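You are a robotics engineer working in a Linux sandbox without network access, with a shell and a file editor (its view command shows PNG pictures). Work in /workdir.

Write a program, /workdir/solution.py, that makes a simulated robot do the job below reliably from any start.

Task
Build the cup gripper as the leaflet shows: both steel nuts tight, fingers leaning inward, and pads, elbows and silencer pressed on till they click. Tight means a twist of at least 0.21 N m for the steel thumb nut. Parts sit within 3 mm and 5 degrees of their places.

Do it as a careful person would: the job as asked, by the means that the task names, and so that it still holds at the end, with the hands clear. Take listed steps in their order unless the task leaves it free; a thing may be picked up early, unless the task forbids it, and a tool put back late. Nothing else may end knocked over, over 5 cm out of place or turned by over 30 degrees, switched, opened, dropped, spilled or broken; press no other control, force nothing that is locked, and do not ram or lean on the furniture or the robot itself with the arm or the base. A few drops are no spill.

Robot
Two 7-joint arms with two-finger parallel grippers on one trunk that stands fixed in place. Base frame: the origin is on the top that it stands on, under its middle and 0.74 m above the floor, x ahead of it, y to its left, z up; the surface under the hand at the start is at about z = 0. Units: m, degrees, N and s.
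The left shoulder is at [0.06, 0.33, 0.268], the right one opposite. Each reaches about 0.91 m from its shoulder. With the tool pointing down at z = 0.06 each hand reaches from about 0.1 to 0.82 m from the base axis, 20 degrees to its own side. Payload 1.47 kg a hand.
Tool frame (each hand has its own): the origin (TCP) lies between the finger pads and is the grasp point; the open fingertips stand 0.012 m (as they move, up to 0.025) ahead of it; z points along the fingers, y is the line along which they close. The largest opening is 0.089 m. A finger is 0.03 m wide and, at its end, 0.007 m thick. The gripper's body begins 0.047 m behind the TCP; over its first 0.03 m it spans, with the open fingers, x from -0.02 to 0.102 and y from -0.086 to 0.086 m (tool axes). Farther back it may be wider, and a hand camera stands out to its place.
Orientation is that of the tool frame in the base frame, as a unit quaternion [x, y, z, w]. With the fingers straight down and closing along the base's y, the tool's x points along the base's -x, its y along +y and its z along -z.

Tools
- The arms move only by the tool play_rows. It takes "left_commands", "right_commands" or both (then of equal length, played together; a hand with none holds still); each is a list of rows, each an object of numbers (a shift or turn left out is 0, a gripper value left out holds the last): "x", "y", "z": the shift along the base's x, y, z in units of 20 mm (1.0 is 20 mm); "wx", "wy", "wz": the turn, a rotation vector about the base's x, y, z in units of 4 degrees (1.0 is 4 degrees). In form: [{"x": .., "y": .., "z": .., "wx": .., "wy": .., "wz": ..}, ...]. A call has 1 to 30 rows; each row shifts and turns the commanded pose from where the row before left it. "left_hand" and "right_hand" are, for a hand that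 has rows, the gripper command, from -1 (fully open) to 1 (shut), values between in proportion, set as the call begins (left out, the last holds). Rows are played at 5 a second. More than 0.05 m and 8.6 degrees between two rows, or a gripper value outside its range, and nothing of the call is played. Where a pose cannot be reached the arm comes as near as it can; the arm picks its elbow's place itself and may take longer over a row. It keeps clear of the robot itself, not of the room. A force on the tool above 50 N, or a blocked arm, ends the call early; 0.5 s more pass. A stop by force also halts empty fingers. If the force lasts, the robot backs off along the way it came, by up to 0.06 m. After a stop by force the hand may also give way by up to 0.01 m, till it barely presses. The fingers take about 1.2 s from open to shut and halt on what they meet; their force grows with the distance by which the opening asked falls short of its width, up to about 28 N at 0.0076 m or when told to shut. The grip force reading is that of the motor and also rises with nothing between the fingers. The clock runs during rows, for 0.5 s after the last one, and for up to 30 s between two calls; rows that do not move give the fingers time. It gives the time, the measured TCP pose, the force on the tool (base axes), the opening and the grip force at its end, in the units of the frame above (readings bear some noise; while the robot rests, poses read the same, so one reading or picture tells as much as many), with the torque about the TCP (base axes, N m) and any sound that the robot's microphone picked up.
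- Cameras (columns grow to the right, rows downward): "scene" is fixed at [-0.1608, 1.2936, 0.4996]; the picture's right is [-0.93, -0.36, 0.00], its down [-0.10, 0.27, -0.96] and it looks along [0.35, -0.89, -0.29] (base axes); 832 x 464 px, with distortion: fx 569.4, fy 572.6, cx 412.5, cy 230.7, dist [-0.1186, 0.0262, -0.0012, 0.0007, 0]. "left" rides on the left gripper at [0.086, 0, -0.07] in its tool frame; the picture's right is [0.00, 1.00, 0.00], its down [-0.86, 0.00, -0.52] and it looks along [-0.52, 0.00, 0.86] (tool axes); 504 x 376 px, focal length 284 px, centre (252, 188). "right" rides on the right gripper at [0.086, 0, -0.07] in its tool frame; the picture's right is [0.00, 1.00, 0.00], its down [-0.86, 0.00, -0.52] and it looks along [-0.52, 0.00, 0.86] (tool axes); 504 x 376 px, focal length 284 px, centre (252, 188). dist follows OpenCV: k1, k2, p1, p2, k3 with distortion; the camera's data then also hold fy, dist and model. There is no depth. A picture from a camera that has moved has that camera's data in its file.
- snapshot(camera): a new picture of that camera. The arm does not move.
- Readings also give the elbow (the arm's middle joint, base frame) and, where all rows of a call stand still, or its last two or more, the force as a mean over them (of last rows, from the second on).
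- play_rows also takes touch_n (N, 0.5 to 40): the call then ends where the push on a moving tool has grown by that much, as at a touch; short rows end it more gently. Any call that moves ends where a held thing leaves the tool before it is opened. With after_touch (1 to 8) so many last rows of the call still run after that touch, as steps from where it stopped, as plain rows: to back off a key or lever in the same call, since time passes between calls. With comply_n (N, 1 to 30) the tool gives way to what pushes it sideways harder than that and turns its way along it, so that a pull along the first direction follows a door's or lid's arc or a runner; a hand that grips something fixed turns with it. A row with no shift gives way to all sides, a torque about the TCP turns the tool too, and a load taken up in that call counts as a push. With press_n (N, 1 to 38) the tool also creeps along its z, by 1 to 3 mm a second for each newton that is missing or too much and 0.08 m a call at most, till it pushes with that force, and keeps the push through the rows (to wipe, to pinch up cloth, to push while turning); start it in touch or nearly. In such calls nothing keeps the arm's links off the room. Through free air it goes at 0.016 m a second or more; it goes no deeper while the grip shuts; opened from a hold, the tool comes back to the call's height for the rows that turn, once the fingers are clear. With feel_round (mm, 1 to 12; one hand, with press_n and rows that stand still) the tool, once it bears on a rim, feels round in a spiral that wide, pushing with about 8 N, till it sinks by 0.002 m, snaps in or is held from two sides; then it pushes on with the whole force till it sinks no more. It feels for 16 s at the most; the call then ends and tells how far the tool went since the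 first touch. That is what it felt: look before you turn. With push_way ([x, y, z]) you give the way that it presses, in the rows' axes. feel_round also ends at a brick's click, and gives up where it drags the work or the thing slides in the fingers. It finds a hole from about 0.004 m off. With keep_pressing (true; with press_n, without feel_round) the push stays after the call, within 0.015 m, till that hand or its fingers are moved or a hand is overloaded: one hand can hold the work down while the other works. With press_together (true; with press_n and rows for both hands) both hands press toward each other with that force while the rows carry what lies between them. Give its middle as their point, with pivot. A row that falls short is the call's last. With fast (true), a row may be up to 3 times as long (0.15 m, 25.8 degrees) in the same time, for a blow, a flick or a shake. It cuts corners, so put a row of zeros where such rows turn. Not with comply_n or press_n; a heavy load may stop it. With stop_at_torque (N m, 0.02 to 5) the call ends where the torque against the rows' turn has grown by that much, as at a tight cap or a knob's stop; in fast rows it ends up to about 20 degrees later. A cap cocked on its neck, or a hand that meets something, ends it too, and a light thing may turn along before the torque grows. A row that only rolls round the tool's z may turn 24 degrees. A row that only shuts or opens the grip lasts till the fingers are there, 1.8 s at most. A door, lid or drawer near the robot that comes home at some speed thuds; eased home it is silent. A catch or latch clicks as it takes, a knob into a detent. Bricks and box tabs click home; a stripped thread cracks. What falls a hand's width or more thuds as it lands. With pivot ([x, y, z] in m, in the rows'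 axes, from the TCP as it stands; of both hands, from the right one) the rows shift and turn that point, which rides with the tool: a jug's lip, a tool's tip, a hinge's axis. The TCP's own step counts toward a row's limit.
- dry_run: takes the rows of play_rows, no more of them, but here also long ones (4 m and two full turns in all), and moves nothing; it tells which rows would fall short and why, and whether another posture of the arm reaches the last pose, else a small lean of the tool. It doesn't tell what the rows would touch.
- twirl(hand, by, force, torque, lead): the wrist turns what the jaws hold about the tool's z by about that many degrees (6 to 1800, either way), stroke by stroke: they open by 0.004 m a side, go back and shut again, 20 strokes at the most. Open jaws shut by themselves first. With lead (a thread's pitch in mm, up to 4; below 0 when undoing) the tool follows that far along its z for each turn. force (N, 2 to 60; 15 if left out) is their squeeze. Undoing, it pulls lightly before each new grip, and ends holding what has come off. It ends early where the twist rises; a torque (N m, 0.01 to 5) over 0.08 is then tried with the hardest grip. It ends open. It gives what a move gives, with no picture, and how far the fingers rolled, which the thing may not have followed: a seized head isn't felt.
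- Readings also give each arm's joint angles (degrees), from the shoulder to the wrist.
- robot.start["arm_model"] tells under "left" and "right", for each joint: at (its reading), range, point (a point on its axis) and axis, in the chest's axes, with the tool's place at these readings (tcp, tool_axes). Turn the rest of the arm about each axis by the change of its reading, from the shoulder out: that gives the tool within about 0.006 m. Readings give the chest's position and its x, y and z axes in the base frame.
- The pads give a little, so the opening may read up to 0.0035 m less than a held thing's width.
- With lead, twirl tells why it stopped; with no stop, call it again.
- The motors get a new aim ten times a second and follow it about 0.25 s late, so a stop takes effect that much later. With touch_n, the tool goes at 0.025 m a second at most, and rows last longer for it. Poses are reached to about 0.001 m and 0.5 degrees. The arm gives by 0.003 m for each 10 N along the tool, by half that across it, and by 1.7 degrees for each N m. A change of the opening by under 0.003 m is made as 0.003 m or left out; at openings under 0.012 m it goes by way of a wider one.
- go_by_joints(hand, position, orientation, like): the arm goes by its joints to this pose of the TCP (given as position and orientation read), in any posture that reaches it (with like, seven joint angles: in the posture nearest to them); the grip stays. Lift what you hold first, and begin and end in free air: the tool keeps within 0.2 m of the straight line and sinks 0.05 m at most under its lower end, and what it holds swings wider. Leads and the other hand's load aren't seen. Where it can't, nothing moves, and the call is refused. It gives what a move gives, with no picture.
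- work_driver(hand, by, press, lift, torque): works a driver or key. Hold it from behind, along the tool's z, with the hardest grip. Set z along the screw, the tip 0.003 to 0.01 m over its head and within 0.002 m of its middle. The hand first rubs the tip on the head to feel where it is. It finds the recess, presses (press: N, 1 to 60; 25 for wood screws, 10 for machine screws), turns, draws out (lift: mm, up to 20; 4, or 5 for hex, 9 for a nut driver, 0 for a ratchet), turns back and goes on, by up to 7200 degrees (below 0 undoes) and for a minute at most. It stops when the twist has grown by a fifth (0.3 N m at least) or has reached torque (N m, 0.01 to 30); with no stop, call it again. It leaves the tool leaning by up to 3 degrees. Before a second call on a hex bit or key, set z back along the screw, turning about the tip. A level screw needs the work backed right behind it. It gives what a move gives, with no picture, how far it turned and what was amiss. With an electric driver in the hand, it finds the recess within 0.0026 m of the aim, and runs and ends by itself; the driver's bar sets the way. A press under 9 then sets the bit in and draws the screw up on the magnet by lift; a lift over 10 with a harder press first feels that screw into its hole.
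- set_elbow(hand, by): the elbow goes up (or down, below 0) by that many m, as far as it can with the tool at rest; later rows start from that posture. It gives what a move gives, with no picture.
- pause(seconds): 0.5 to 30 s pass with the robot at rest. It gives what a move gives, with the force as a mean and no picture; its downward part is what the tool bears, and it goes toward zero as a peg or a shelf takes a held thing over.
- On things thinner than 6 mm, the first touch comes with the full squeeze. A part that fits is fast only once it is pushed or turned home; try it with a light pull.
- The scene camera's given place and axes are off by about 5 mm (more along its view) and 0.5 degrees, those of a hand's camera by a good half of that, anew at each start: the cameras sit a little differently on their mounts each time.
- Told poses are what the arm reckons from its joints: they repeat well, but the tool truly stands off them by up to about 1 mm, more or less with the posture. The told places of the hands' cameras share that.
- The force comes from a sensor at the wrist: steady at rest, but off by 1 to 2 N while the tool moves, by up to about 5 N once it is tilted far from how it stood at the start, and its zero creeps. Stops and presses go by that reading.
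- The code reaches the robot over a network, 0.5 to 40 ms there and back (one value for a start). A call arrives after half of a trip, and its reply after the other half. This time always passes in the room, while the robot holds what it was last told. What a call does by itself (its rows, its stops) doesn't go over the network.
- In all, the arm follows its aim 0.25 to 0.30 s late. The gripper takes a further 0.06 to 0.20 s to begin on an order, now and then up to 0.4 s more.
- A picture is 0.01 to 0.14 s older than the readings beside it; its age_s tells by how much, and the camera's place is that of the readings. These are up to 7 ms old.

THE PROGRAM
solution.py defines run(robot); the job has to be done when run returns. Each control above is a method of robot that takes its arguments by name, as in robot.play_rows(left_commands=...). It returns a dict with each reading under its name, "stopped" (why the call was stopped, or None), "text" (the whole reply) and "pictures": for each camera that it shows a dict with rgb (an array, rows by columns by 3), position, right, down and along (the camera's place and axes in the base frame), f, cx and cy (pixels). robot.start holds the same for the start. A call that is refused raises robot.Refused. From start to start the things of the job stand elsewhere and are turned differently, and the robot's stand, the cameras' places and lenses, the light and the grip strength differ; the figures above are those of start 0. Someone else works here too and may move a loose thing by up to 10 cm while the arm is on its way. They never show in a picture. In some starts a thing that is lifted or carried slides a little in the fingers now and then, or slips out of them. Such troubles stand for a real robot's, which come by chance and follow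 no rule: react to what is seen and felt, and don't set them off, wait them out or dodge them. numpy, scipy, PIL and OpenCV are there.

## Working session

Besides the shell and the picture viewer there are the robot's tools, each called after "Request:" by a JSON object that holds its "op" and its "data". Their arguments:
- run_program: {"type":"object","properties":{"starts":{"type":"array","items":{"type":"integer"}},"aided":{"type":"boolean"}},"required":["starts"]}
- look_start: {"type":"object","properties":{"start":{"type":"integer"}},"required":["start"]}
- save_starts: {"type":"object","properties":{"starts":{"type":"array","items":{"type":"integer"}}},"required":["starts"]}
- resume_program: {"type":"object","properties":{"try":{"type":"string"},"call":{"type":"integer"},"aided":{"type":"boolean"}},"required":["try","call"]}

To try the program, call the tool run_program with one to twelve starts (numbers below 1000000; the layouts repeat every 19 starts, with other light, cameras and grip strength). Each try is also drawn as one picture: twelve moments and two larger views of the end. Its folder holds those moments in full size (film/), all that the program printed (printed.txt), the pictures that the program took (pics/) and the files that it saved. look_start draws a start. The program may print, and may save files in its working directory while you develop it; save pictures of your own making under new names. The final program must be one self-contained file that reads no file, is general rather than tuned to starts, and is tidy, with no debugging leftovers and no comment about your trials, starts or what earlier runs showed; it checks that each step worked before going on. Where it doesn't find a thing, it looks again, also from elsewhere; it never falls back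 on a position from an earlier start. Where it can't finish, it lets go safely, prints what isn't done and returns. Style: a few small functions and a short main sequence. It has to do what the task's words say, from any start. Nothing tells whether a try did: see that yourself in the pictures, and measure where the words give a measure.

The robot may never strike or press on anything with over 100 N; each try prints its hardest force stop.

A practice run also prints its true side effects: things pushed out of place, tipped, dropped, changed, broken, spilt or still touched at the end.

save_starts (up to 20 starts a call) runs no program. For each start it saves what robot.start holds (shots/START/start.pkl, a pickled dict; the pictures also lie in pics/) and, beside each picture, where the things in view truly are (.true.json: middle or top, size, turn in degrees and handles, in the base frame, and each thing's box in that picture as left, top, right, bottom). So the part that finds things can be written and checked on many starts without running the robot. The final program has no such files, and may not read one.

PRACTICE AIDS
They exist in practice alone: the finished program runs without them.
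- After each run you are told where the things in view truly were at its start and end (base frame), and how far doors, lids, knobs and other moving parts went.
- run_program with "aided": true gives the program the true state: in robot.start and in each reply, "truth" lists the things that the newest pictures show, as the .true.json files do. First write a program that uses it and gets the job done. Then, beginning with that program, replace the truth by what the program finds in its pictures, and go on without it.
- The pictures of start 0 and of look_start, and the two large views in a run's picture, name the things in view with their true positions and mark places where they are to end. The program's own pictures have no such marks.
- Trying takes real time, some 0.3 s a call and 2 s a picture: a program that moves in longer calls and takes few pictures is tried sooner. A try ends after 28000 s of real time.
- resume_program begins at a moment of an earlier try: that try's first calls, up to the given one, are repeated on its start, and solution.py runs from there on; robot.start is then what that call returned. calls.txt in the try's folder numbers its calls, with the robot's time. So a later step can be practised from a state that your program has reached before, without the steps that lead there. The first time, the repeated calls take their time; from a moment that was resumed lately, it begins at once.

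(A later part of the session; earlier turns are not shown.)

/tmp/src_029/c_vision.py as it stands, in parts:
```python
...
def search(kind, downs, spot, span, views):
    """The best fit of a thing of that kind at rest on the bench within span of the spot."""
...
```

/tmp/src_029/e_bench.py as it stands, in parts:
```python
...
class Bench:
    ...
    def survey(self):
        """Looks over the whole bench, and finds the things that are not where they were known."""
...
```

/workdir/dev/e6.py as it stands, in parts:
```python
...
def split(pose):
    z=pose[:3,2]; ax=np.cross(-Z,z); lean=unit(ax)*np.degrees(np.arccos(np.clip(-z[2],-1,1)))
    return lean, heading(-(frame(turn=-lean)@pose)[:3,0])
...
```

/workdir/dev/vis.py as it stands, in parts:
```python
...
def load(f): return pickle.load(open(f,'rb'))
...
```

Request:
{"op": "run_program", "data": {"starts": [92,111,112,113,114,115,116,117]}}

```text
start 92: the program ran to its end; ended at 1474 s after 718 calls; force stops 0; side effects: none; picture: runs/029_start92/film.png
truly, at the start (base frame, m): wedge piston middle [0.187, 0.278, 0.024], turned 150.0 degrees; sliding jaw middle [0.106, 0.067, 0.021], turned -69.0 degrees; cup finger middle [0.341, -0.059, 0.038], turned -133.0 degrees; sliding jaw middle [0.103, -0.046, 0.021], turned -4.0 degrees; cup finger middle [0.253, -0.308, 0.038], turned -108.0 degrees; guide cover middle [0.392, 0.118, 0.006], turned -98.0 degrees; finger pad middle [0.336, -0.28, 0.013], turned 125.0 degrees; finger pad middle [0.555, -0.299, 0.013], turned -178.0 degrees; steel thumb nut middle [0.157, -0.208, 0.011], turned 176.0 degrees; air elbow middle [0.301, 0.287, 0.007], turned 162.0 degrees; steel thumb nut middle [0.225, -0.412, 0.011], turned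 6.0 degrees; air elbow middle [0.153, 0.159, 0.007], turned 107.0 degrees; air silencer middle [0.084, 0.216, 0.01], turned 67.0 degrees; gripper leaflet middle [0.565, 0.035, 0.133], turned -90.0 degrees; cavity half middle [0.387, 0.436, 0.044], turned -90.0 degrees; cavity half middle [0.292, 0.436, 0.044], turned -90.0 degrees
truly, at the end (base frame, m): wedge piston middle [0.256, 0.035, 0.03], turned -150.0 degrees; sliding jaw middle [0.256, -0.005, 0.045], turned -90.0 degrees; cup finger middle [0.256, -0.008, 0.092], turned -91.0 degrees; sliding jaw middle [0.257, 0.075, 0.045], turned 90.0 degrees; cup finger middle [0.257, 0.078, 0.092], turned 89.0 degrees; guide cover middle [0.256, 0.034, 0.042], turned -90.0 degrees; finger pad middle [0.256, 0.069, 0.125], turned 168.0 degrees; finger pad middle [0.257, 0.001, 0.125], turned 107.0 degrees; steel thumb nut middle [0.256, -0.065, 0.058], turned 173.0 degrees; air elbow middle [0.202, -0.013, 0.03], turned -90.0 degrees; steel thumb nut middle [0.257, 0.135, 0.058], turned 45.0 degrees; air elbow middle [0.203, 0.083, 0.03], turned -90.0 degrees; air silencer middle [0.207, 0.035, 0.034], turned -100.0 degrees; core pin middle [0.357, 0.675, 0.072], turned -90.0 degrees; guide bush middle [0.357, 0.625, 0.05], turned -90.0 degrees; core pin middle [0.357, 0.725, 0.072], turned -90.0 degrees
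The gripper is built.

start 111: the program ran to its end; ended at 1505 s after 719 calls; force stops 0; side effects: none; picture: runs/029_start111/film.png
truly, at the start (base frame, m): wedge piston middle [0.187, 0.278, 0.024], turned 151.0 degrees; sliding jaw middle [0.106, 0.067, 0.021], turned -69.0 degrees; cup finger middle [0.341, -0.059, 0.038], turned -133.0 degrees; sliding jaw middle [0.103, -0.046, 0.021], turned -4.0 degrees; cup finger middle [0.253, -0.308, 0.038], turned -108.0 degrees; guide cover middle [0.392, 0.118, 0.006], turned -98.0 degrees; finger pad middle [0.337, -0.28, 0.013], turned 125.0 degrees; finger pad middle [0.555, -0.299, 0.013], turned -178.0 degrees; steel thumb nut middle [0.157, -0.208, 0.011], turned 176.0 degrees; air elbow middle [0.301, 0.287, 0.007], turned 162.0 degrees; steel thumb nut middle [0.226, -0.412, 0.011], turned 6.0 degrees; air elbow middle [0.153, 0.159, 0.007], turned 107.0 degrees; air silencer middle [0.084, 0.216, 0.01], turned 67.0 degrees; cavity half middle [0.387, 0.437, 0.044], turned -90.0 degrees; cavity half middle [0.387, 0.512, 0.044], turned 90.0 degrees; cavity half middle [0.292, 0.437, 0.044], turned -90.0 degrees
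truly, at the end (base frame, m): wedge piston middle [0.257, 0.035, 0.03], turned -149.0 degrees; sliding jaw middle [0.256, -0.005, 0.045], turned -90.0 degrees; cup finger middle [0.256, -0.007, 0.092], turned -90.0 degrees; sliding jaw middle [0.256, 0.075, 0.045], turned 90.0 degrees; cup finger middle [0.256, 0.077, 0.092], turned 90.0 degrees; guide cover middle [0.256, 0.035, 0.042], turned -90.0 degrees; finger pad middle [0.256, 0.069, 0.125], turned 170.0 degrees; finger pad middle [0.256, 0.001, 0.125], turned -118.0 degrees; steel thumb nut middle [0.256, -0.065, 0.058], turned 171.0 degrees; air elbow middle [0.202, -0.013, 0.03], turned -91.0 degrees; steel thumb nut middle [0.257, 0.135, 0.058], turned 29.0 degrees; air elbow middle [0.203, 0.083, 0.03], turned -90.0 degrees; air silencer middle [0.206, 0.035, 0.034], turned -100.0 degrees; core pin middle [0.357, 0.675, 0.072], turned -90.0 degrees; guide bush middle [0.357, 0.625, 0.05], turned -90.0 degrees; core pin middle [0.357, 0.725, 0.072], turned -90.0 degrees
The gripper is built.

start 112: the program ran to its end; ended at 1360 s after 628 calls; force stops 0; side effects: none; picture: runs/029_start112/film.png
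truly, at the start (base frame, m): wedge piston middle [0.247, 0.136, 0.024], turned 133.0 degrees; sliding jaw middle [0.19, -0.284, 0.021], turned 177.0 degrees; cup finger middle [0.14, -0.074, 0.038], turned 117.0 degrees; sliding jaw middle [0.492, -0.385, 0.021], turned 37.0 degrees; cup finger middle [0.516, -0.304, 0.038], turned 78.0 degrees; guide cover middle [0.397, -0.069, 0.006], turned -82.0 degrees; finger pad middle [0.386, -0.3, 0.013], turned -32.0 degrees; steel thumb nut middle [0.311, -0.28, 0.011], turned 52.0 degrees; air elbow middle [0.168, 0.112, 0.007], turned 54.0 degrees; steel thumb nut middle [0.297, -0.199, 0.011], turned 23.0 degrees; air elbow middle [0.104, 0.044, 0.007], turned 166.0 degrees; air silencer middle [0.4, 0.249, 0.01], turned 142.0 degrees; gripper housing middle [0.288, -0.015, 0.032], turned -90.0 degrees; gripper leaflet middle [0.613, 0.01, 0.133], turned -88.0 degrees; cavity half middle [0.342, 0.387, 0.044], turned -90.0 degrees; cavity half middle [0.437, 0.387, 0.044], turned -90.0 degrees
truly, at the end (base frame, m): wedge piston middle [0.307, -0.015, 0.03], turned 105.0 degrees; sliding jaw middle [0.307, 0.025, 0.045], turned 90.0 degrees; cup finger middle [0.307, 0.028, 0.092], turned 91.0 degrees; sliding jaw middle [0.307, -0.056, 0.045], turned -90.0 degrees; cup finger middle [0.308, -0.058, 0.092], turned -90.0 degrees; guide cover middle [0.307, -0.014, 0.042], turned -90.0 degrees; finger pad middle [0.308, -0.05, 0.125], turned 13.0 degrees; finger pad middle [0.307, 0.02, 0.125], turned -83.0 degrees; steel thumb nut middle [0.307, 0.085, 0.058], turned 75.0 degrees; air elbow middle [0.253, -0.063, 0.03], turned -90.0 degrees; steel thumb nut middle [0.307, -0.115, 0.058], turned 0.0 degrees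; air elbow middle [0.253, 0.033, 0.03], turned -90.0 degrees; air silencer middle [0.257, -0.015, 0.034], turned -19.0 degrees; core pin middle [0.407, 0.625, 0.072], turned -90.0 degrees; core pin middle [0.407, 0.675, 0.072], turned -90.0 degrees; guide bush middle [0.407, 0.575, 0.05], turned -90.0 degrees
The gripper is built.

start 113: the program ran to its end; ended at 1319 s after 593 calls; force stops 0; side effects: none; picture: runs/029_start113/film.png
truly, at the start (base frame, m): wedge piston middle [0.309, 0.317, 0.024], turned 97.0 degrees; sliding jaw middle [0.215, -0.284, 0.021], turned -60.0 degrees; cup finger middle [0.297, -0.375, 0.038], turned 40.0 degrees; sliding jaw middle [0.237, -0.143, 0.021], turned -43.0 degrees; cup finger middle [0.38, -0.193, 0.038], turned 32.0 degrees; guide cover middle [0.407, 0.0, 0.006], turned -83.0 degrees; finger pad middle [0.285, -0.219, 0.013], turned 111.0 degrees; finger pad middle [0.343, -0.267, 0.013], turned 166.0 degrees; steel thumb nut middle [0.158, -0.117, 0.011], turned 7.0 degrees; air elbow middle [0.128, 0.056, 0.007], turned 12.0 degrees; steel thumb nut middle [0.449, -0.227, 0.011], turned -54.0 degrees; air elbow middle [0.165, 0.111, 0.007], turned 128.0 degrees; air silencer middle [0.41, 0.158, 0.01], turned 57.0 degrees; gripper housing middle [0.288, 0.035, 0.032], turned -90.0 degrees; gripper leaflet middle [0.586, 0.096, 0.133], turned -87.0 degrees; cavity half middle [0.342, 0.437, 0.044], turned -90.0 degrees
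truly, at the end (base frame, m): wedge piston middle [0.307, 0.035, 0.03], turned 95.0 degrees; sliding jaw middle [0.307, 0.076, 0.045], turned 90.0 degrees; cup finger middle [0.297, -0.375, 0.038], turned 40.0 degrees; sliding jaw middle [0.307, -0.006, 0.045], turned -90.0 degrees; cup finger middle [0.38, -0.193, 0.038], turned 32.0 degrees; guide cover middle [0.371, 0.004, 0.006], turned -87.0 degrees; finger pad middle [0.285, -0.219, 0.013], turned 111.0 degrees; finger pad middle [0.343, -0.267, 0.013], turned 166.0 degrees; steel thumb nut middle [0.158, -0.117, 0.011], turned 7.0 degrees; air elbow middle [0.128, 0.056, 0.007], turned 12.0 degrees; steel thumb nut middle [0.449, -0.227, 0.011], turned -54.0 degrees; air elbow middle [0.165, 0.111, 0.007], turned 128.0 degrees; air silencer middle [0.41, 0.158, 0.01], turned 57.0 degrees; core pin middle [0.407, 0.675, 0.072], turned -90.0 degrees; guide bush middle [0.407, 0.625, 0.05], turned -90.0 degrees; cavity half middle [0.342, 0.512, 0.044], turned 90.0 degrees
cover: stopped in row 6 (left hand): the held thing left the tool; the commanded pose is now the measured one
cover: no arm can carry the cover
cover: no arm can carry the cover
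cover: no arm can carry the cover
cover: no arm can carry the cover
cover: no arm can carry the cover
cover: no arm can carry the cover
cover: no arm can carry the cover
cover: no arm can carry the cover
cover: no arm can carry the cover
Not done: cover, right nut, left nut, silencer, right elbow, left elbow, right finger, left finger, right pad, left pad

start 114: the program ran to its end; ended at 1356 s after 640 calls; force stops 0; side effects: none; picture: runs/029_start114/film.png
truly, at the start (base frame, m): wedge piston middle [0.397, 0.438, 0.024], turned -155.0 degrees; sliding jaw middle [0.162, 0.008, 0.021], turned 101.0 degrees; cup finger middle [0.395, -0.035, 0.038], turned 47.0 degrees; sliding jaw middle [0.445, -0.237, 0.021], turned 122.0 degrees; cup finger middle [0.15, 0.24, 0.038], turned 120.0 degrees; guide cover middle [0.391, 0.18, 0.006], turned 91.0 degrees; finger pad middle [0.45, -0.155, 0.013], turned -9.0 degrees; finger pad middle [0.07, -0.155, 0.013], turned 40.0 degrees; steel thumb nut middle [0.286, -0.097, 0.011], turned 131.0 degrees; air elbow middle [0.194, 0.233, 0.007], turned 171.0 degrees; steel thumb nut middle [0.354, -0.102, 0.011], turned -20.0 degrees; air elbow middle [0.483, 0.407, 0.007], turned -142.0 degrees; air silencer middle [0.308, 0.433, 0.01], turned -114.0 degrees; cavity half middle [0.437, 0.587, 0.044], turned -90.0 degrees; cavity half middle [0.342, 0.587, 0.044], turned -90.0 degrees; gripper leaflet middle [0.592, 0.116, 0.133], turned -89.0 degrees
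truly, at the end (base frame, m): wedge piston middle [0.307, 0.185, 0.03], turned 86.0 degrees; sliding jaw middle [0.307, 0.225, 0.045], turned 90.0 degrees; cup finger middle [0.306, 0.142, 0.092], turned -90.0 degrees; sliding jaw middle [0.307, 0.145, 0.045], turned -90.0 degrees; cup finger middle [0.306, 0.228, 0.092], turned 91.0 degrees; guide cover middle [0.307, 0.185, 0.042], turned 90.0 degrees; finger pad middle [0.306, 0.15, 0.125], turned 36.0 degrees; finger pad middle [0.307, 0.219, 0.125], turned 104.0 degrees; steel thumb nut middle [0.307, 0.285, 0.058], turned 127.0 degrees; air elbow middle [0.253, 0.233, 0.03], turned -89.0 degrees; steel thumb nut middle [0.307, 0.085, 0.058], turned -29.0 degrees; air elbow middle [0.253, 0.137, 0.03], turned -90.0 degrees; air silencer middle [0.257, 0.185, 0.034], turned -55.0 degrees; cavity half middle [0.342, 0.587, 0.044], turned -90.0 degrees; cavity half middle [0.342, 0.662, 0.044], turned 90.0 degrees; cavity half middle [0.437, 0.587, 0.044], turned -90.0 degrees
The gripper is built.

start 115: the program ran to its end; ended at 1457 s after 656 calls; force stops 0; side effects: none; picture: runs/029_start115/film.png
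truly, at the start (base frame, m): wedge piston middle [0.149, 0.175, 0.024], turned 129.0 degrees; sliding jaw middle [0.218, 0.325, 0.021], turned 68.0 degrees; cup finger middle [0.436, -0.086, 0.038], turned 178.0 degrees; sliding jaw middle [0.246, -0.097, 0.021], turned -54.0 degrees; cup finger middle [0.301, -0.275, 0.038], turned -4.0 degrees; guide cover middle [0.399, 0.072, 0.006], turned 79.0 degrees; finger pad middle [0.199, -0.202, 0.013], turned 102.0 degrees; finger pad middle [0.086, 0.05, 0.013], turned -64.0 degrees; steel thumb nut middle [0.132, 0.063, 0.011], turned -178.0 degrees; air elbow middle [0.295, 0.288, 0.007], turned -176.0 degrees; steel thumb nut middle [0.353, -0.163, 0.011], turned 55.0 degrees; air elbow middle [0.418, 0.307, 0.007], turned -87.0 degrees; air silencer middle [0.366, 0.335, 0.01], turned -43.0 degrees; cavity half middle [0.437, 0.537, 0.044], turned -90.0 degrees; cavity half middle [0.342, 0.537, 0.044], turned -90.0 degrees; cavity half middle [0.437, 0.612, 0.044], turned 90.0 degrees
truly, at the end (base frame, m): wedge piston middle [0.307, 0.135, 0.03], turned -169.0 degrees; sliding jaw middle [0.307, 0.176, 0.045], turned 90.0 degrees; cup finger middle [0.306, 0.092, 0.092], turned -90.0 degrees; sliding jaw middle [0.307, 0.095, 0.045], turned -90.0 degrees; cup finger middle [0.307, 0.178, 0.092], turned 90.0 degrees; guide cover middle [0.306, 0.135, 0.042], turned 90.0 degrees; finger pad middle [0.306, 0.101, 0.125], turned 117.0 degrees; finger pad middle [0.307, 0.17, 0.125], turned -18.0 degrees; steel thumb nut middle [0.307, 0.235, 0.058], turned -172.0 degrees; air elbow middle [0.253, 0.087, 0.03], turned -91.0 degrees; steel thumb nut middle [0.306, 0.035, 0.058], turned 66.0 degrees; air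 elbow middle [0.253, 0.183, 0.03], turned -91.0 degrees; air silencer middle [0.257, 0.135, 0.034], turned -134.0 degrees; cavity half middle [0.342, 0.612, 0.044], turned 90.0 degrees; cavity half middle [0.342, 0.537, 0.044], turned -90.0 degrees; sprue bush middle [0.252, 0.625, 0.015], turned -90.0 degrees
piston: the fingers missed the piston
The gripper is built.

start 116: the program ran to its end; ended at 1251 s after 596 calls; force stops 0; side effects: none; picture: runs/029_start116/film.png
truly, at the start (base frame, m): wedge piston middle [0.317, -0.025, 0.024], turned 110.0 degrees; sliding jaw middle [0.32, -0.76, 0.021], turned -14.0 degrees; cup finger middle [0.44, -0.57, 0.038], turned 93.0 degrees; sliding jaw middle [0.103, -0.55, 0.021], turned -139.0 degrees; cup finger middle [0.243, -0.573, 0.038], turned 72.0 degrees; guide cover middle [0.406, -0.255, 0.006], turned -80.0 degrees; finger pad middle [0.138, -0.671, 0.013], turned -157.0 degrees; finger pad middle [0.376, -0.626, 0.013], turned 67.0 degrees; steel thumb nut middle [0.189, -0.289, 0.011], turned -146.0 degrees; steel thumb nut middle [0.13, -0.479, 0.011], turned 18.0 degrees; air elbow middle [0.456, -0.085, 0.007], turned -97.0 degrees; air silencer middle [0.183, -0.132, 0.01], turned 100.0 degrees; cavity half middle [0.342, 0.087, 0.044], turned -90.0 degrees; cavity half middle [0.437, 0.087, 0.044], turned -90.0 degrees; cavity half middle [0.342, 0.162, 0.044], turned 90.0 degrees; cavity half middle [0.437, 0.162, 0.044], turned 90.0 degrees
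truly, at the end (base frame, m): wedge piston middle [0.307, -0.315, 0.03], turned 156.0 degrees; sliding jaw middle [0.307, -0.275, 0.045], turned 90.0 degrees; cup finger middle [0.307, -0.358, 0.092], turned -90.0 degrees; sliding jaw middle [0.307, -0.355, 0.045], turned -90.0 degrees; cup finger middle [0.307, -0.273, 0.092], turned 90.0 degrees; guide cover middle [0.308, -0.315, 0.042], turned -90.0 degrees; finger pad middle [0.307, -0.281, 0.125], turned -63.0 degrees; finger pad middle [0.307, -0.349, 0.125], turned 110.0 degrees; steel thumb nut middle [0.307, -0.215, 0.058], turned 146.0 degrees; air elbow middle [0.253, -0.267, 0.03], turned -88.0 degrees; steel thumb nut middle [0.308, -0.415, 0.058], turned 35.0 degrees; air elbow middle [0.253, -0.363, 0.03], turned -90.0 degrees; air silencer middle [0.257, -0.315, 0.034], turned 30.0 degrees; core pin middle [0.407, 0.375, 0.072], turned -90.0 degrees; core pin middle [0.407, 0.325, 0.072], turned -90.0 degrees; mould base middle [0.282, 0.35, 0.082], turned -90.0 degrees
The gripper is built.

start 117: the program ran to its end; ended at 1473 s after 701 calls; force stops 0; side effects: none; picture: runs/029_start117/film.png
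truly, at the start (base frame, m): wedge piston middle [0.274, 0.233, 0.024], turned 55.0 degrees; sliding jaw middle [0.152, -0.221, 0.021], turned 142.0 degrees; cup finger middle [0.271, -0.173, 0.038], turned -81.0 degrees; sliding jaw middle [0.262, -0.278, 0.021], turned 62.0 degrees; cup finger middle [0.411, -0.276, 0.038], turned -118.0 degrees; guide cover middle [0.384, 0.021, 0.006], turned 97.0 degrees; finger pad middle [0.164, -0.117, 0.013], turned -85.0 degrees; finger pad middle [0.157, -0.04, 0.013], turned -145.0 degrees; steel thumb nut middle [0.398, -0.173, 0.011], turned 113.0 degrees; air elbow middle [0.163, 0.226, 0.007], turned -72.0 degrees; steel thumb nut middle [0.168, -0.342, 0.011], turned -105.0 degrees; air elbow middle [0.155, 0.113, 0.007], turned -35.0 degrees; air silencer middle [0.39, 0.257, 0.01], turned 51.0 degrees; gripper leaflet middle [0.563, -0.131, 0.133], turned -88.0 degrees; cavity half middle [0.387, 0.436, 0.044], turned -90.0 degrees; cavity half middle [0.292, 0.436, 0.044], turned -90.0 degrees
truly, at the end (base frame, m): wedge piston middle [0.257, 0.035, 0.03], turned 40.0 degrees; sliding jaw middle [0.257, 0.075, 0.045], turned 90.0 degrees; cup finger middle [0.257, 0.077, 0.092], turned 89.0 degrees; sliding jaw middle [0.257, -0.005, 0.045], turned -90.0 degrees; cup finger middle [0.257, -0.008, 0.092], turned -90.0 degrees; guide cover middle [0.257, 0.034, 0.042], turned 90.0 degrees; finger pad middle [0.257, 0.001, 0.125], turned -83.0 degrees; finger pad middle [0.257, 0.069, 0.125], turned -115.0 degrees; steel thumb nut middle [0.257, -0.065, 0.058], turned 137.0 degrees; air elbow middle [0.203, 0.083, 0.03], turned -90.0 degrees; steel thumb nut middle [0.257, 0.135, 0.058], turned 173.0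 degrees; air elbow middle [0.203, -0.013, 0.03], turned -90.0 degrees; air silencer middle [0.207, 0.035, 0.034], turned -76.0 degrees; core pin middle [0.357, 0.675, 0.072], turned -90.0 degrees; guide bush middle [0.357, 0.625, 0.05], turned -90.0 degrees; core pin middle [0.357, 0.725, 0.072], turned -90.0 degrees
left elbow: the left arm fell short of its aim
The gripper is built.
```

```bash
cd /workdir; sed -n '/===== cover/,$p' runs/029_start113/log.txt | cut -c1-260 | head -20; echo; head -22 runs/029_start115/log.txt | cut -c1-330
```

```text
[ 274.8 c153] ===== cover
[ 285.5 c158] move cover [407.3   0.3   5.6] left FINAL w56 pitch 0 skew 0 cost 0.0 pick [478.9 -43.5  23.7 -39.    0.    0. ] place [384.6 -50.1  60.3 -39.9   0.   -0.1] 0s 2 dry
[ 296.7 c163]   v29 confirm cover True 0.83 [-0.3 -0.1  1. ] [-0.1 -0.  -0.1]
[ 306.8 c170]   picked True opening 56.0 [ 43  15   1 126  -1  38 -39] elbow
[ 308.5 c171]     play_rows {} pos [340.4  20.8 113.7] F [0.1, 0.2, -0.2] open 0.0244 | stopped in row 6 (left hand): the held thing left the tool; the commanded pose is now the measured one
[ 308.5 c171] TROUBLE in engage stopped in row 6 (left hand): the held thing left the tool; the commanded pose is now the measured one
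[ 404.2 c223]   v47 housing 0.62 [ 0.3 -0.2 -0.5] [ 0.  -0.1 -0. ] z -0.4
[ 404.2 c223] survey wall 0.741 hous(288,35 0.62) leaf(586,96 0.88) pad(343,-266 0.60) pad(285,-218 0.63) elbo(165,111 0.52) elbo(128,56 0.54) nut(158,-117 0.45) nut(449,-228 0.46) sile(410,158 0.54) fing(297,-375 0.55) fing(380,-193 0.49) cove(370,4 0.68)
[ 404.2 c223] TROUBLE in choose_move no arm can carry the cover
[ 514.5 c269]   v65 housing 0.58 [ 0.   0.2 -0.2] [0. 0. 0.] z -0.6
[ 514.5 c269] survey wall 0.741 hous(288,35 0.58) leaf(586,96 0.88) pad(342,-267 0.61) pad(285,-219 0.61) elbo(165,111 0.47) elbo(128,56 0.52) nut(157,-117 0.38) nut(448,-228 0.46) sile(410,158 0.50) fing(297,-375 0.53) fing(381,-193 0.49) cove(371,4 0.73)
[ 514.5 c269] TROUBLE in choose_move no arm can carry the cover
[ 624.4 c315]   v83 housing 0.61 [-0.1  0.3  0.5] [-0.  0. -0.] z -0.1
[ 624.4 c315] survey wall 0.741 hous(288,35 0.61) leaf(586,96 0.88) pad(342,-267 0.63) pad(285,-218 0.57) elbo(165,111 0.47) elbo(128,56 0.55) nut(157,-116 0.46) nut(448,-228 0.43) sile(410,158 0.54) fing(297,-375 0.56) fing(380,-193 0.40) cove(371,5 0.78)
[ 624.4 c315] TROUBLE in choose_move no arm can carry the cover
[ 735.8 c361]   v101 housing 0.61 [ 0.1 -0.2 -0.2] [ 0. -0. -0.] z -0.3
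[ 735.8 c361] survey wall 0.741 hous(288,35 0.61) leaf(586,96 0.88) pad(343,-267 0.59) pad(285,-219 0.61) elbo(165,112 0.51) elbo(128,56 0.54) nut(157,-117 0.40) nut(448,-228 0.43) sile(410,158 0.59) fing(297,-375 0.57) fing(380,-193 0.49) cove(371,4 0.72)
[ 735.8 c361] TROUBLE in choose_move no arm can carry the cover
[ 845.7 c407]   v119 housing 0.60 [0.  0.1 0.3] [ 0. -0. -0.] z -0.0
[ 845.7 c407] survey wall 0.741 hous(288,35 0.60) leaf(586,96 0.88) pad(343,-267 0.62) pad(285,-218 0.60) elbo(165,111 0.48) elbo(128,56 0.55) nut(158,-117 0.42) nut(449,-228 0.44) sile(410,158 0.51) fing(297,-375 0.53) fing(380,-193 0.45) cove(371,4 0.68)

[   0.0 c0] ===== piston
[  96.2 c49] survey wall 0.740 hous(288,135 0.70) cove(399,72 0.86) leaf(587,155 0.90) pist(149,175 0.51) pad(86,50 0.70) pad(199,-202 0.68) elbo(417,307 0.52) elbo(295,288 0.56) jaw(247,-97 0.62) nut(132,63 0.44) jaw(218,325 0.64) nut(353,-164 0.47) fing(436,-86 0.57) sile(366,335 0.63) fing(301,-275 0.63)
[  96.2 c51] move piston [149.2 174.8  23.7] left stage [180. 122.   0.] up=True w12 pitch -20 skew 0 cost 4.5 pick [180.6 -60.1  61.8  -0.4   0.1  20. ] place [241.7 -60.   61.5   0.   -0.   20. ] 2s 2 dry
[ 138.9 c56]   v19 confirm piston True 0.54 [ 0.1 -0.2  0.3] [-0.  0. -0.]
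[ 146.8 c62] TROUBLE in pick_up the fingers missed the piston
[ 245.1 c114]   v37 housing 0.74 [-0.  -0.2 -0.2] [-0.1  0.1  0. ] z 0.5
[ 245.1 c114] survey wall 0.696 hous(288,135 0.74) cove(399,71 0.84) leaf(587,155 0.90) pad(86,49 0.68) pad(199,-202 0.66) elbo(417,307 0.55) elbo(295,288 0.54) jaw(247,-97 0.57) nut(131,63 0.50) jaw(218,325 0.54) nut(353,-164 0.46) fing(436,-86 0.55) sile(366,335 0.61) fing(301,-275 0.53) pist(110,133 0.47)
[ 245.1 c116] move piston [110.4 132.7  23.9] right FINAL w12 pitch 0 skew 0 cost 1.6 pick [465.4  83.8  58.3 -69.3   0.    0. ] place [526.6  62.   64.4  13.   -0.2   0. ] 0s 2 dry
[ 288.8 c121]   v38 confirm piston True 0.49 [0.6 0.2 0.3] [ 0. -0. -0.]
[ 297.6 c128]   picked True opening 12.0 [ 47  11  37 128 -10  43  76] elbow
[ 302.1 c130]   v39 load 0.47 [ 0.   0.  -0.5] [-0.   0.   0.1]
[ 302.1 c130]   v39 housing 0.64 [0.  0.5 0.3] [0.1 0.1 0.1] z 0.8
[ 302.1 c130]   seat [307.1 135.5   6.8] parent 0.64
[ 309.6 c135]     play_rows {'touch_n': 4} pos [307.1 135.1  64.5] F [0.2, -0.2, 0.1] open 0.012 | stopped in row 10 (right hand): the force on the tool changed by as much as was asked; the commanded pose now lies on the row's line, as far along as the tool got
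[ 309.6 c135]   is_on True [ 0.1 -0.4  0.3]
[ 309.6 c135]   release [ 0.1 -0.4  0.3] [ 31  28  34 114 -22  44   2] elbow
[ 312.9 c139]   v40 housing 0.61 [0.2 0.1 0. ] [ 0.  -0.1  0. ] z 0.8
[ 312.9 c139]   done True piston 0.36 [ 0.2 -0.6  0.8] 
[ 312.9 c139] ===== right jaw
[ 324.2 c144] move jaw [246.5 -97.2  20.8] left FINAL w22 pitch 0 skew 0 cost 0.0 pick [470.1 -66.3  40.6  12.8   0.    0. ] place [343.5 -43.9  64.8 -45.9   0.   -0. ] 0s 2 dry
[ 337.1 c149]   v41 confirm jaw True 0.54 [-0.2  0.5 -0.5] [-0.  0. -0.]
[ 348.5 c156]   picked True opening 22.1 [ 40  14  26 127  -9  41  19] elbow
```

View /workdir/runs/029_start113/film.png

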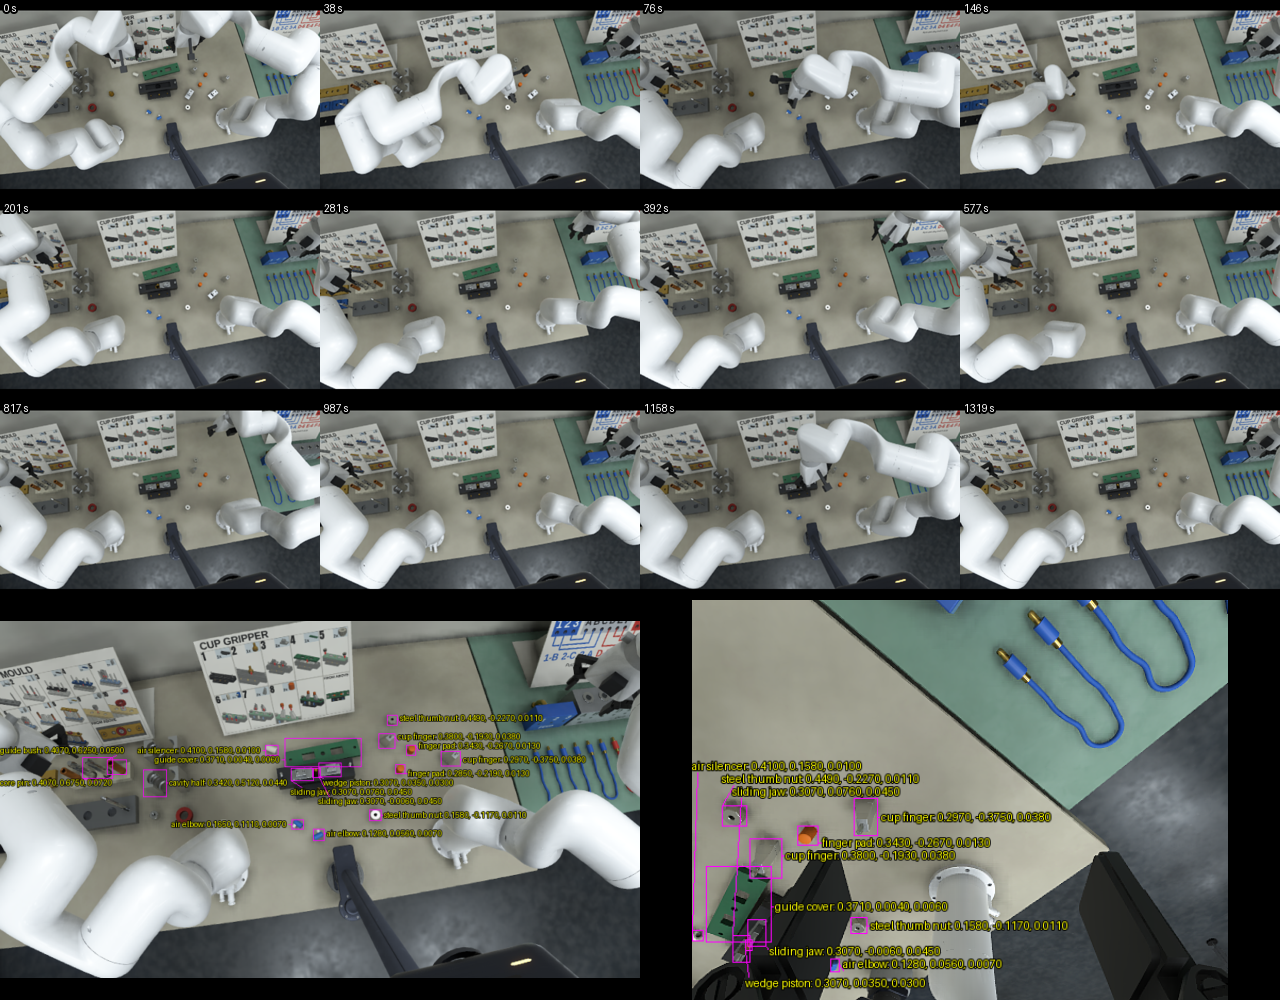

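```bash
cd /workdir && python - <<'E'
import glob,re
n=0;tot=0;picks=0
for f in sorted(glob.glob('runs/0[12][0-9]_start*/log.txt')):
    if int(f[5:8])<25: continue
    L=open(f).read().split('\n'); tot+=1
    picks+=sum('picked True' in l for l in L)
    hous=None
    for i,l in enumerate(L):
        m=re.search(r'hous\((\d+),(-?\d+)',l)
        if m: hous=(int(m[1])+19,int(m[2]))
        if 'play_rows' in l and 'left the tool' in l:
            mv=[x for x in L[:i] if '] move' in x][-1]; pk=[x for x in L[:i] if 'picked True' in x][-1]
            t=float(l[1:7])-float(pk[1:7]); pos=re.search(r'pos \[(.*?)\]',l)[1]
            kind=mv.split('move ')[1].split()[0]
            nxt=[x for x in L[i:] if 'survey' in x]
            print(f[5:17],kind,'FINAL' if 'FINAL' in mv else 'stage','from',re.search(r'move \w+ \[(.*?)\]',mv)[1],'| dt %.1f'%t,'at',pos,'| housing',hous,'| found',re.findall(kind[:4]+r'\(.*?\)',nxt[0])[-1:] if nxt else None); n+=1
print(n,'drops',tot,'runs',picks,'picks')
E
```

```text
026_start51/ finger FINAL from 368.1 240.2  37.6 | dt 2.1 at 340.5 132.1 129.5 | housing (257, -15) | found ['fing(355,172 0.54)']
026_start52/ cover FINAL from 426.1  76.1   6.3 | dt 33.7 at 425.2  75.2  69.7 | housing (307, -115) | found ['cove(426,76 0.77)']
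027_start55/ jaw FINAL from  492.2 -385.    20.4 | dt 33.1 at  495.3 -383.3   86.2 | housing (307, -15) | found ['jaw(496,-389 0.49)']
027_start59/ jaw FINAL from  318.8 -759.5   20.2 | dt 39.1 at  322.2 -759.6   85.1 | housing (306, -315) | found ['jaw(319,-767 0.57)']
027_start59/ finger FINAL from  242.2 -572.9   38.2 | dt 47.1 at  241.6 -576.8  108.3 | housing (307, -315) | found ['fing(241,-580 0.59)']
027_start60/ nut FINAL from  396.6 -173.1   10.7 | dt 1.4 at  363.2 -135.7   91.8 | housing (256, 35) | found ['nut(391,-167 0.52)']
027_start60/ finger FINAL from  410.8 -275.6   38.8 | dt 1.7 at  399.5 -200.7  119.4 | housing (256, 35) | found ['fing(407,-248 0.47)']
027_start61/ jaw stage from 130.4 -53.2  20.5 | dt 2.2 at 261.2 -48.6  89.3 | housing (307, 185) | found ['jaw(233,-55 0.53)']
028_start64/ nut FINAL from  305.9 -456.7   10.1 | dt 5.0 at  369.8 -124.2  123.2 | housing (307, -115) | found ['nut(464,-164 0.40)']
028_start64/ silencer stage from 131.5 188.8  10.  | dt 5.9 at 260.6 123.8  75.1 | housing (307, -115) | found ['sile(233,142 0.48)']
028_start64/ finger FINAL from  336.7 -363.5   38.3 | dt 2.6 at  339.8 -262.2  142.  | housing (307, -115) | found ['fing(345,-294 0.53)']
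028_start64/ finger FINAL from  277.  -320.    38.6 | dt 1.8 at  295.5 -283.   149.  | housing (307, -115) | found ['fing(287,-304 0.45)']
028_start94/ jaw FINAL from  237.  -143.9   20.1 | dt 1.4 at  279.  -102.9  127.6 | housing (307, 35) | found ['jaw(265,-141 0.61)']
028_start98/ silencer FINAL from 392. 224.  18. | dt 1.7 at 362.9 153.9  86.3 | housing (257, 35) | found ['sile(381,194 0.51)']
028_start98/ elbow stage from 163.8 226.4   7.  | dt 2.8 at 346.5 195.3  75.3 | housing (258, 35) | found ['elbo(338,276 0.53)']
028_start98/ elbow stage from 338.2 276.4   7.3 | dt 5.0 at 354.3 222.2  74.2 | housing (257, 35) | found ['elbo(438,328 0.53)']
029_start113 cover FINAL from 407.3   0.3   5.6 | dt 1.7 at 340.4  20.8 113.7 | housing (307, 35) | found ['cove(370,4 0.68)']
17 drops 40 runs 677 picks
```

```bash
cd /workdir && cat dev/drop.py; cat dev/t24.py; cat dev/t16.py; cat dev/data.py
```

```text
# ---- forced drops (development only)
_engage0, _dropped = engage, []
def engage(bench, arm, step, target):
    if step.kind in (ELBOW, FINGER, PAD) and step not in _dropped:
        _dropped.append(step)
        way = bench.ground(arm.load).route(arm, arm.pose, above(target @ inv(arm.held), 0.06), cloud_of(round(arm.opening / MM), arm.load, arm.held))
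        ground = bench.ground(arm.load); room = cv2.distanceTransform((ground.tops == 0).astype('uint8'), cv2.DIST_L2, 5) * CELL
        ok = [i for i in range(len(way) - 3) if room[cell_of(way[i + 2][:3, 3])] > 0.03]
        i = ok[len(ok) // 2] if ok else 0
        arm.go(*way[:i + 1]); _log('DROP', step.name, (arm.pose @ arm.held)[:3, 3] * 1000)
        arm.play(way[i + 1:i + 4] if ok else [], **{arm.side + '_hand': float(1 - 2 * (arm.opening / MM + 6) / 88.8)}); arm.set_gap(0)
        raise Trouble('forced drop')
    return _engage0(bench, arm, step, target)
import sys
src=open('/workdir/dev/t16.py').read(); exec(src[:src.index('for s in map')])
K={k.name:k for k in NAMES.values()}
# every kind in every fallen attitude, on the bench of run 022_30
d=load('/workdir/runs/022_start30/v060.pkl')
for kind in [K[n] for n in sys.argv[1:]]:
  for down in kind.tumbles+kind.downs*(kind in (ELBOW,SILENCER)):
   for yaw in (0,100):
    b=Bench(Fake()); b.things=[Thing(K[k],p,s) for k,p,s in d['things']]; b.built=[b.things[i] for i in d['built']]; b.fringe=fringe(true_things(truth(load(surveys()[30]))))
    for a in b.arms: put(a,a.home)
    step=[s for s in STEPS if s.kind is kind][-1]
    n=STEPS.index(step)
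    b.things=[t for t in b.things if t not in b.built[n+1:] and not (t.kind is NUT and t not in b.built)]; b.built=b.built[:n+1]
    for st in STEPS[len(b.built)-1:n]: t=Thing(st.kind,st.ideal(b)); b.built.append(t); b.things.append(t)
    part=Thing(kind,frame((0.363,-0.127,0),yaw*Z)@kind.rest(down)); b.things.append(part); print(kind.name,np.array(down),yaw,end=': ')
    for k in range(5):
        t=time.time()
        try: part,mv,final=choose_move(b,[part],step.slot(b))
        except Trouble as e: print('  !!',e,end=''); break
        h=mv.hold; tip=fingertip(h.width*MM); g=np.array([(x,0,tip/MM-z) for x in np.arange(-14,14.1,1) for z in np.arange(0.5,35,1)])*MM
        y=(1-part.kind.shape.entry(apply(inv(h.held),g+0.03*Y),apply(inv(h.held),g))); c=g[y>y.max()-0.3/30]/MM
        print(f'[patch {np.ptp(c[:,0]):.0f}x{np.ptp(c[:,2]):.0f} n{len(c)} half {y.max()*30:.1f}]',end=' ')
        print(f'tilt{np.degrees(np.arccos(mv.target[2,2])):.0f}','F' if final else 'U' if upright(mv.target) else 'L',f'w{mv.hold.width} p{mv.hold.pitch} s{mv.hold.skew} c{mv.cost:.1f} {time.time()-t:.0f}s',end='; ')
        part.pose=levelled(mv.target) if mv.target[2,2]>0.6 else mv.target; part.stops+=(mv.target,)
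        if final: break
    print()
import sys,glob,pickle,time; sys.path.insert(0,'/workdir/dev')
src=open('/workdir/dev/off.py').read().replace('[a-c]_','[a-z]_'); exec(src)
class Fake:
    class Refused(Exception): pass
    def __init__(s): s.start=load('/workdir/shots/0/start.pkl')
    def dry_run(s,**k): return {'text':'ok'}
def put(arm,pose):
    arm.reply=dict(arm.reply); arm.reply[arm.side+'_position']=pose[:3,3]; arm.reply[arm.side+'_orientation']=Rotation.from_matrix(pose[:3,:3]).as_quat()
Arm.askew=False
Arm.go_home_by_joints=lambda a:0
Arm.go=lambda arm,*p,**k: put(arm,p[-1])
for s in map(int,sys.argv[1:]):
    b=Bench(Fake()); b.things=true_things(truth(load(surveys()[s]))); b.built=of_kind(b.things,HOUSING); b.fringe=fringe(b.things); b.wall=b.built[0].pose[0,3]+0.433-0.05*(s==2); print('start',s)
    for a in b.arms: put(a,a.home)
    for step in STEPS:
        for k in range(4):
            t=time.time()
            try: part,mv,final=choose_move(b,b.loose(step.kind),step.slot(b))
            except Trouble as e: print('  !!',e); break
            f=lambda p:(mv.arm.polar(p)*[1000,1,1000,1,1,1])[:4].round().astype(int)
            (not final or mv.cost>3.5) and print(f'  {step.name:13s}',mv.arm.side[0],'FINAL' if final else f'stage {(mv.target[:2,3]*1000).round()} {upright(mv.target)}',f'w{mv.hold.width} p{mv.hold.pitch} s{mv.hold.skew} c{mv.cost:.1f}',f(part.pose@mv.hold.tool),f(mv.target@inv(mv.hold.held)),f'{time.time()-t:.0f}s')
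            part.pose=mv.target; part.stops+=(mv.target,)
            if final: b.built.append(part); break
import glob,pickle,numpy as np
def surveys():
    return {int(f.split('start')[1].split('/')[0]):f for f in sorted(glob.glob('/workdir/runs/0[01]*/survey.pkl'))}
def truth(V):
    T={}
    for v in V:
        for t in v['truth']: T[(t['name'],*t['centre'])]=t
    T=list(T.values())
    if not any(t['name']=='gripper housing' for t in T):
        c=[t['centre'] for t in T if t['name']=='cavity half' and t['yaw']==-90]; c=min(c)
        x=c[0] if c[0] in (0.292,0.342) else c[0]-0.095
        T.append(dict(name='gripper housing',centre=[x-0.054,round((c[1]-0.401-0.035)/0.05)*0.05+0.035,0.032],yaw=-90.,size=None))
    return T
if __name__=='__main__':
    for s,f in surveys().items():
        T=truth(pickle.load(open(f,'rb'))); print(s,sum(t['name'] in('wedge piston','sliding jaw','cup finger','guide cover','finger pad','steel thumb nut','air elbow','air silencer') for t in T),[(t['name'][8:],t['centre'],t['yaw'],t['size']) for t in T if t['name'].startswith('gripper')])
    print({t['name']:(t['size'],t['tilt']) for t in T if 'tilt' in t})
```

```bash
cd /workdir && cat dev/off.py; python - <<'E'
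import pickle,glob
V=pickle.load(open(glob.glob('/workdir/runs/010_start30/survey.pkl')[0],'rb'))
for t in V[3]['truth'][:30]: print(t)
E
du -sh runs; df -h /workdir | tail -1
```

```text
from copy import copy
import sys,glob,pickle,time; sys.path.insert(0,'/workdir/dev')
exec(''.join(open(f).read() for f in sorted(glob.glob('/workdir/src/[a-c]_*.py'))))
from data import surveys,truth
from vis import grid,load
NOM=np.eye(4); NOM[:3,:3]=Rotation.from_matrix(np.c_[[0,1,0],[-0.8551,0,-0.5184],[-0.5184,0,0.8551]]).as_matrix(); NOM[:3,3]=[0.086,0,-0.07]
class FakeArm:
    def __init__(s,side): s.side=side; s.mount=NOM.copy()
NAMES={'wedge piston':PISTON,'sliding jaw':JAW,'cup finger':FINGER,'guide cover':COVER,'finger pad':PAD,'steel thumb nut':NUT,'air elbow':ELBOW,'air silencer':SILENCER,'gripper housing':HOUSING,'gripper leaflet':LEAFLET}
def true_things(T):
    out=[]
    for t in T:
        k=NAMES.get(t['name'])
        if k:
            yaw=t['yaw']+{JAW:180,FINGER:180,HOUSING:90,LEAFLET:90,COVER:90}.get(k,0)
            out.append(Thing(k,frame([*t['centre'][:2],0],(0,0,yaw))@k.rest(k.downs[0])))
    return out
def get(s):
    V=load(surveys()[s]); arms={k:FakeArm(k) for k in ('left','right')}; views=[]
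    for v in V:
        a=arms[v['side']]; a.pose=v['tool']; a.opening=v['opening']; views.append(View(a,v['pic']))
    aim_at_fingers(views[:9]); aim_at_fingers(views[9:])
    return views,true_things(truth(V))
def draw(v,things,k=2,box=None):
    a=cv2.resize(v.rgb[:,:,::-1],None,fx=k,fy=k,interpolation=cv2.INTER_CUBIC); a=(255*a.clip(0,1)**0.7).astype('uint8')
    for t in things:
        for p in v.outline(t)[1]:
            if abs(p).max()<2000: cv2.circle(a,tuple(int(q) for q in ((p+0.5)*k-0.5)*16),12,(0,0,255),-1,cv2.LINE_AA,4)
    return a
np.set_printoptions(precision=2,suppress=True,linewidth=200)
{'name': 'wedge piston', 'centre': [0.397, 0.245, 0.024], 'size': [0.03, 0.03, 0.048], 'yaw': 24.0, 'tilt': 0, 'foot_top_z': [0.0, 0.048]}
{'name': 'sliding jaw', 'centre': [0.031, -0.205, 0.021], 'size': [0.063, 0.03, 0.041], 'yaw': -50.0, 'tilt': 0, 'foot_top_z': [0.0, 0.041]}
{'name': 'cup finger', 'centre': [0.253, -0.261, 0.038], 'size': [0.033, 0.022, 0.076], 'yaw': -91.0, 'tilt': 0, 'foot_top_z': [0.0, 0.076]}
{'name': 'sliding jaw', 'centre': [0.138, -0.006, 0.021], 'size': [0.063, 0.03, 0.041], 'yaw': -136.0, 'tilt': 0, 'foot_top_z': [0.0, 0.041]}
{'name': 'cup finger', 'centre': [0.1, 0.079, 0.038], 'size': [0.033, 0.022, 0.076], 'yaw': -57.0, 'tilt': 0, 'foot_top_z': [0.0, 0.076]}
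{'name': 'guide cover', 'centre': [0.343, 0.011, 0.006], 'size': [0.226, 0.056, 0.012], 'yaw': 94.0, 'tilt': 0, 'foot_top_z': [0.0, 0.012]}
{'name': 'finger pad', 'centre': [0.295, -0.215, 0.013], 'size': [0.022, 0.022, 0.026], 'yaw': -117.0, 'tilt': 0, 'foot_top_z': [0.0, 0.026]}
{'name': 'finger pad', 'centre': [0.238, -0.12, 0.013], 'size': [0.022, 0.022, 0.026], 'yaw': 97.0, 'tilt': 0, 'foot_top_z': [0.0, 0.026]}
{'name': 'steel thumb nut', 'centre': [0.347, -0.225, 0.011], 'size': [0.03, 0.03, 0.021], 'yaw': 30.0, 'tilt': 0, 'foot_top_z': [0.0, 0.021]}
{'name': 'air elbow', 'centre': [0.24, 0.234, 0.007], 'size': [0.016, 0.024, 0.028], 'yaw': 67.0, 'tilt': 91, 'foot_top_z': [-0.003, 0.017]}
{'name': 'steel thumb nut', 'centre': [0.425, -0.025, 0.011], 'size': [0.03, 0.03, 0.021], 'yaw': 23.0, 'tilt': 0, 'foot_top_z': [0.0, 0.021]}
{'name': 'air elbow', 'centre': [0.448, 0.311, 0.007], 'size': [0.016, 0.024, 0.028], 'yaw': -39.0, 'tilt': 91, 'foot_top_z': [-0.003, 0.017]}
{'name': 'air silencer', 'centre': [0.316, 0.227, 0.01], 'size': [0.02, 0.02, 0.036], 'yaw': 4.0, 'tilt': 90, 'foot_top_z': [0.0, 0.02]}
{'name': 'gripper leaflet', 'centre': [0.57, -0.019, 0.133], 'size': [0.42, 0.193, 0.265], 'yaw': -92.0, 'tilt': 0, 'foot_top_z': [0.0, 0.265]}
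{'name': 'gripper housing', 'centre': [0.238, 0.035, 0.032], 'size': [0.226, 0.094, 0.064], 'yaw': -90.0, 'tilt': 0, 'foot_top_z': [0.0, 0.064]}
6.2G	runs
/dev/vda        252G  7.7G   74G  10% /
```

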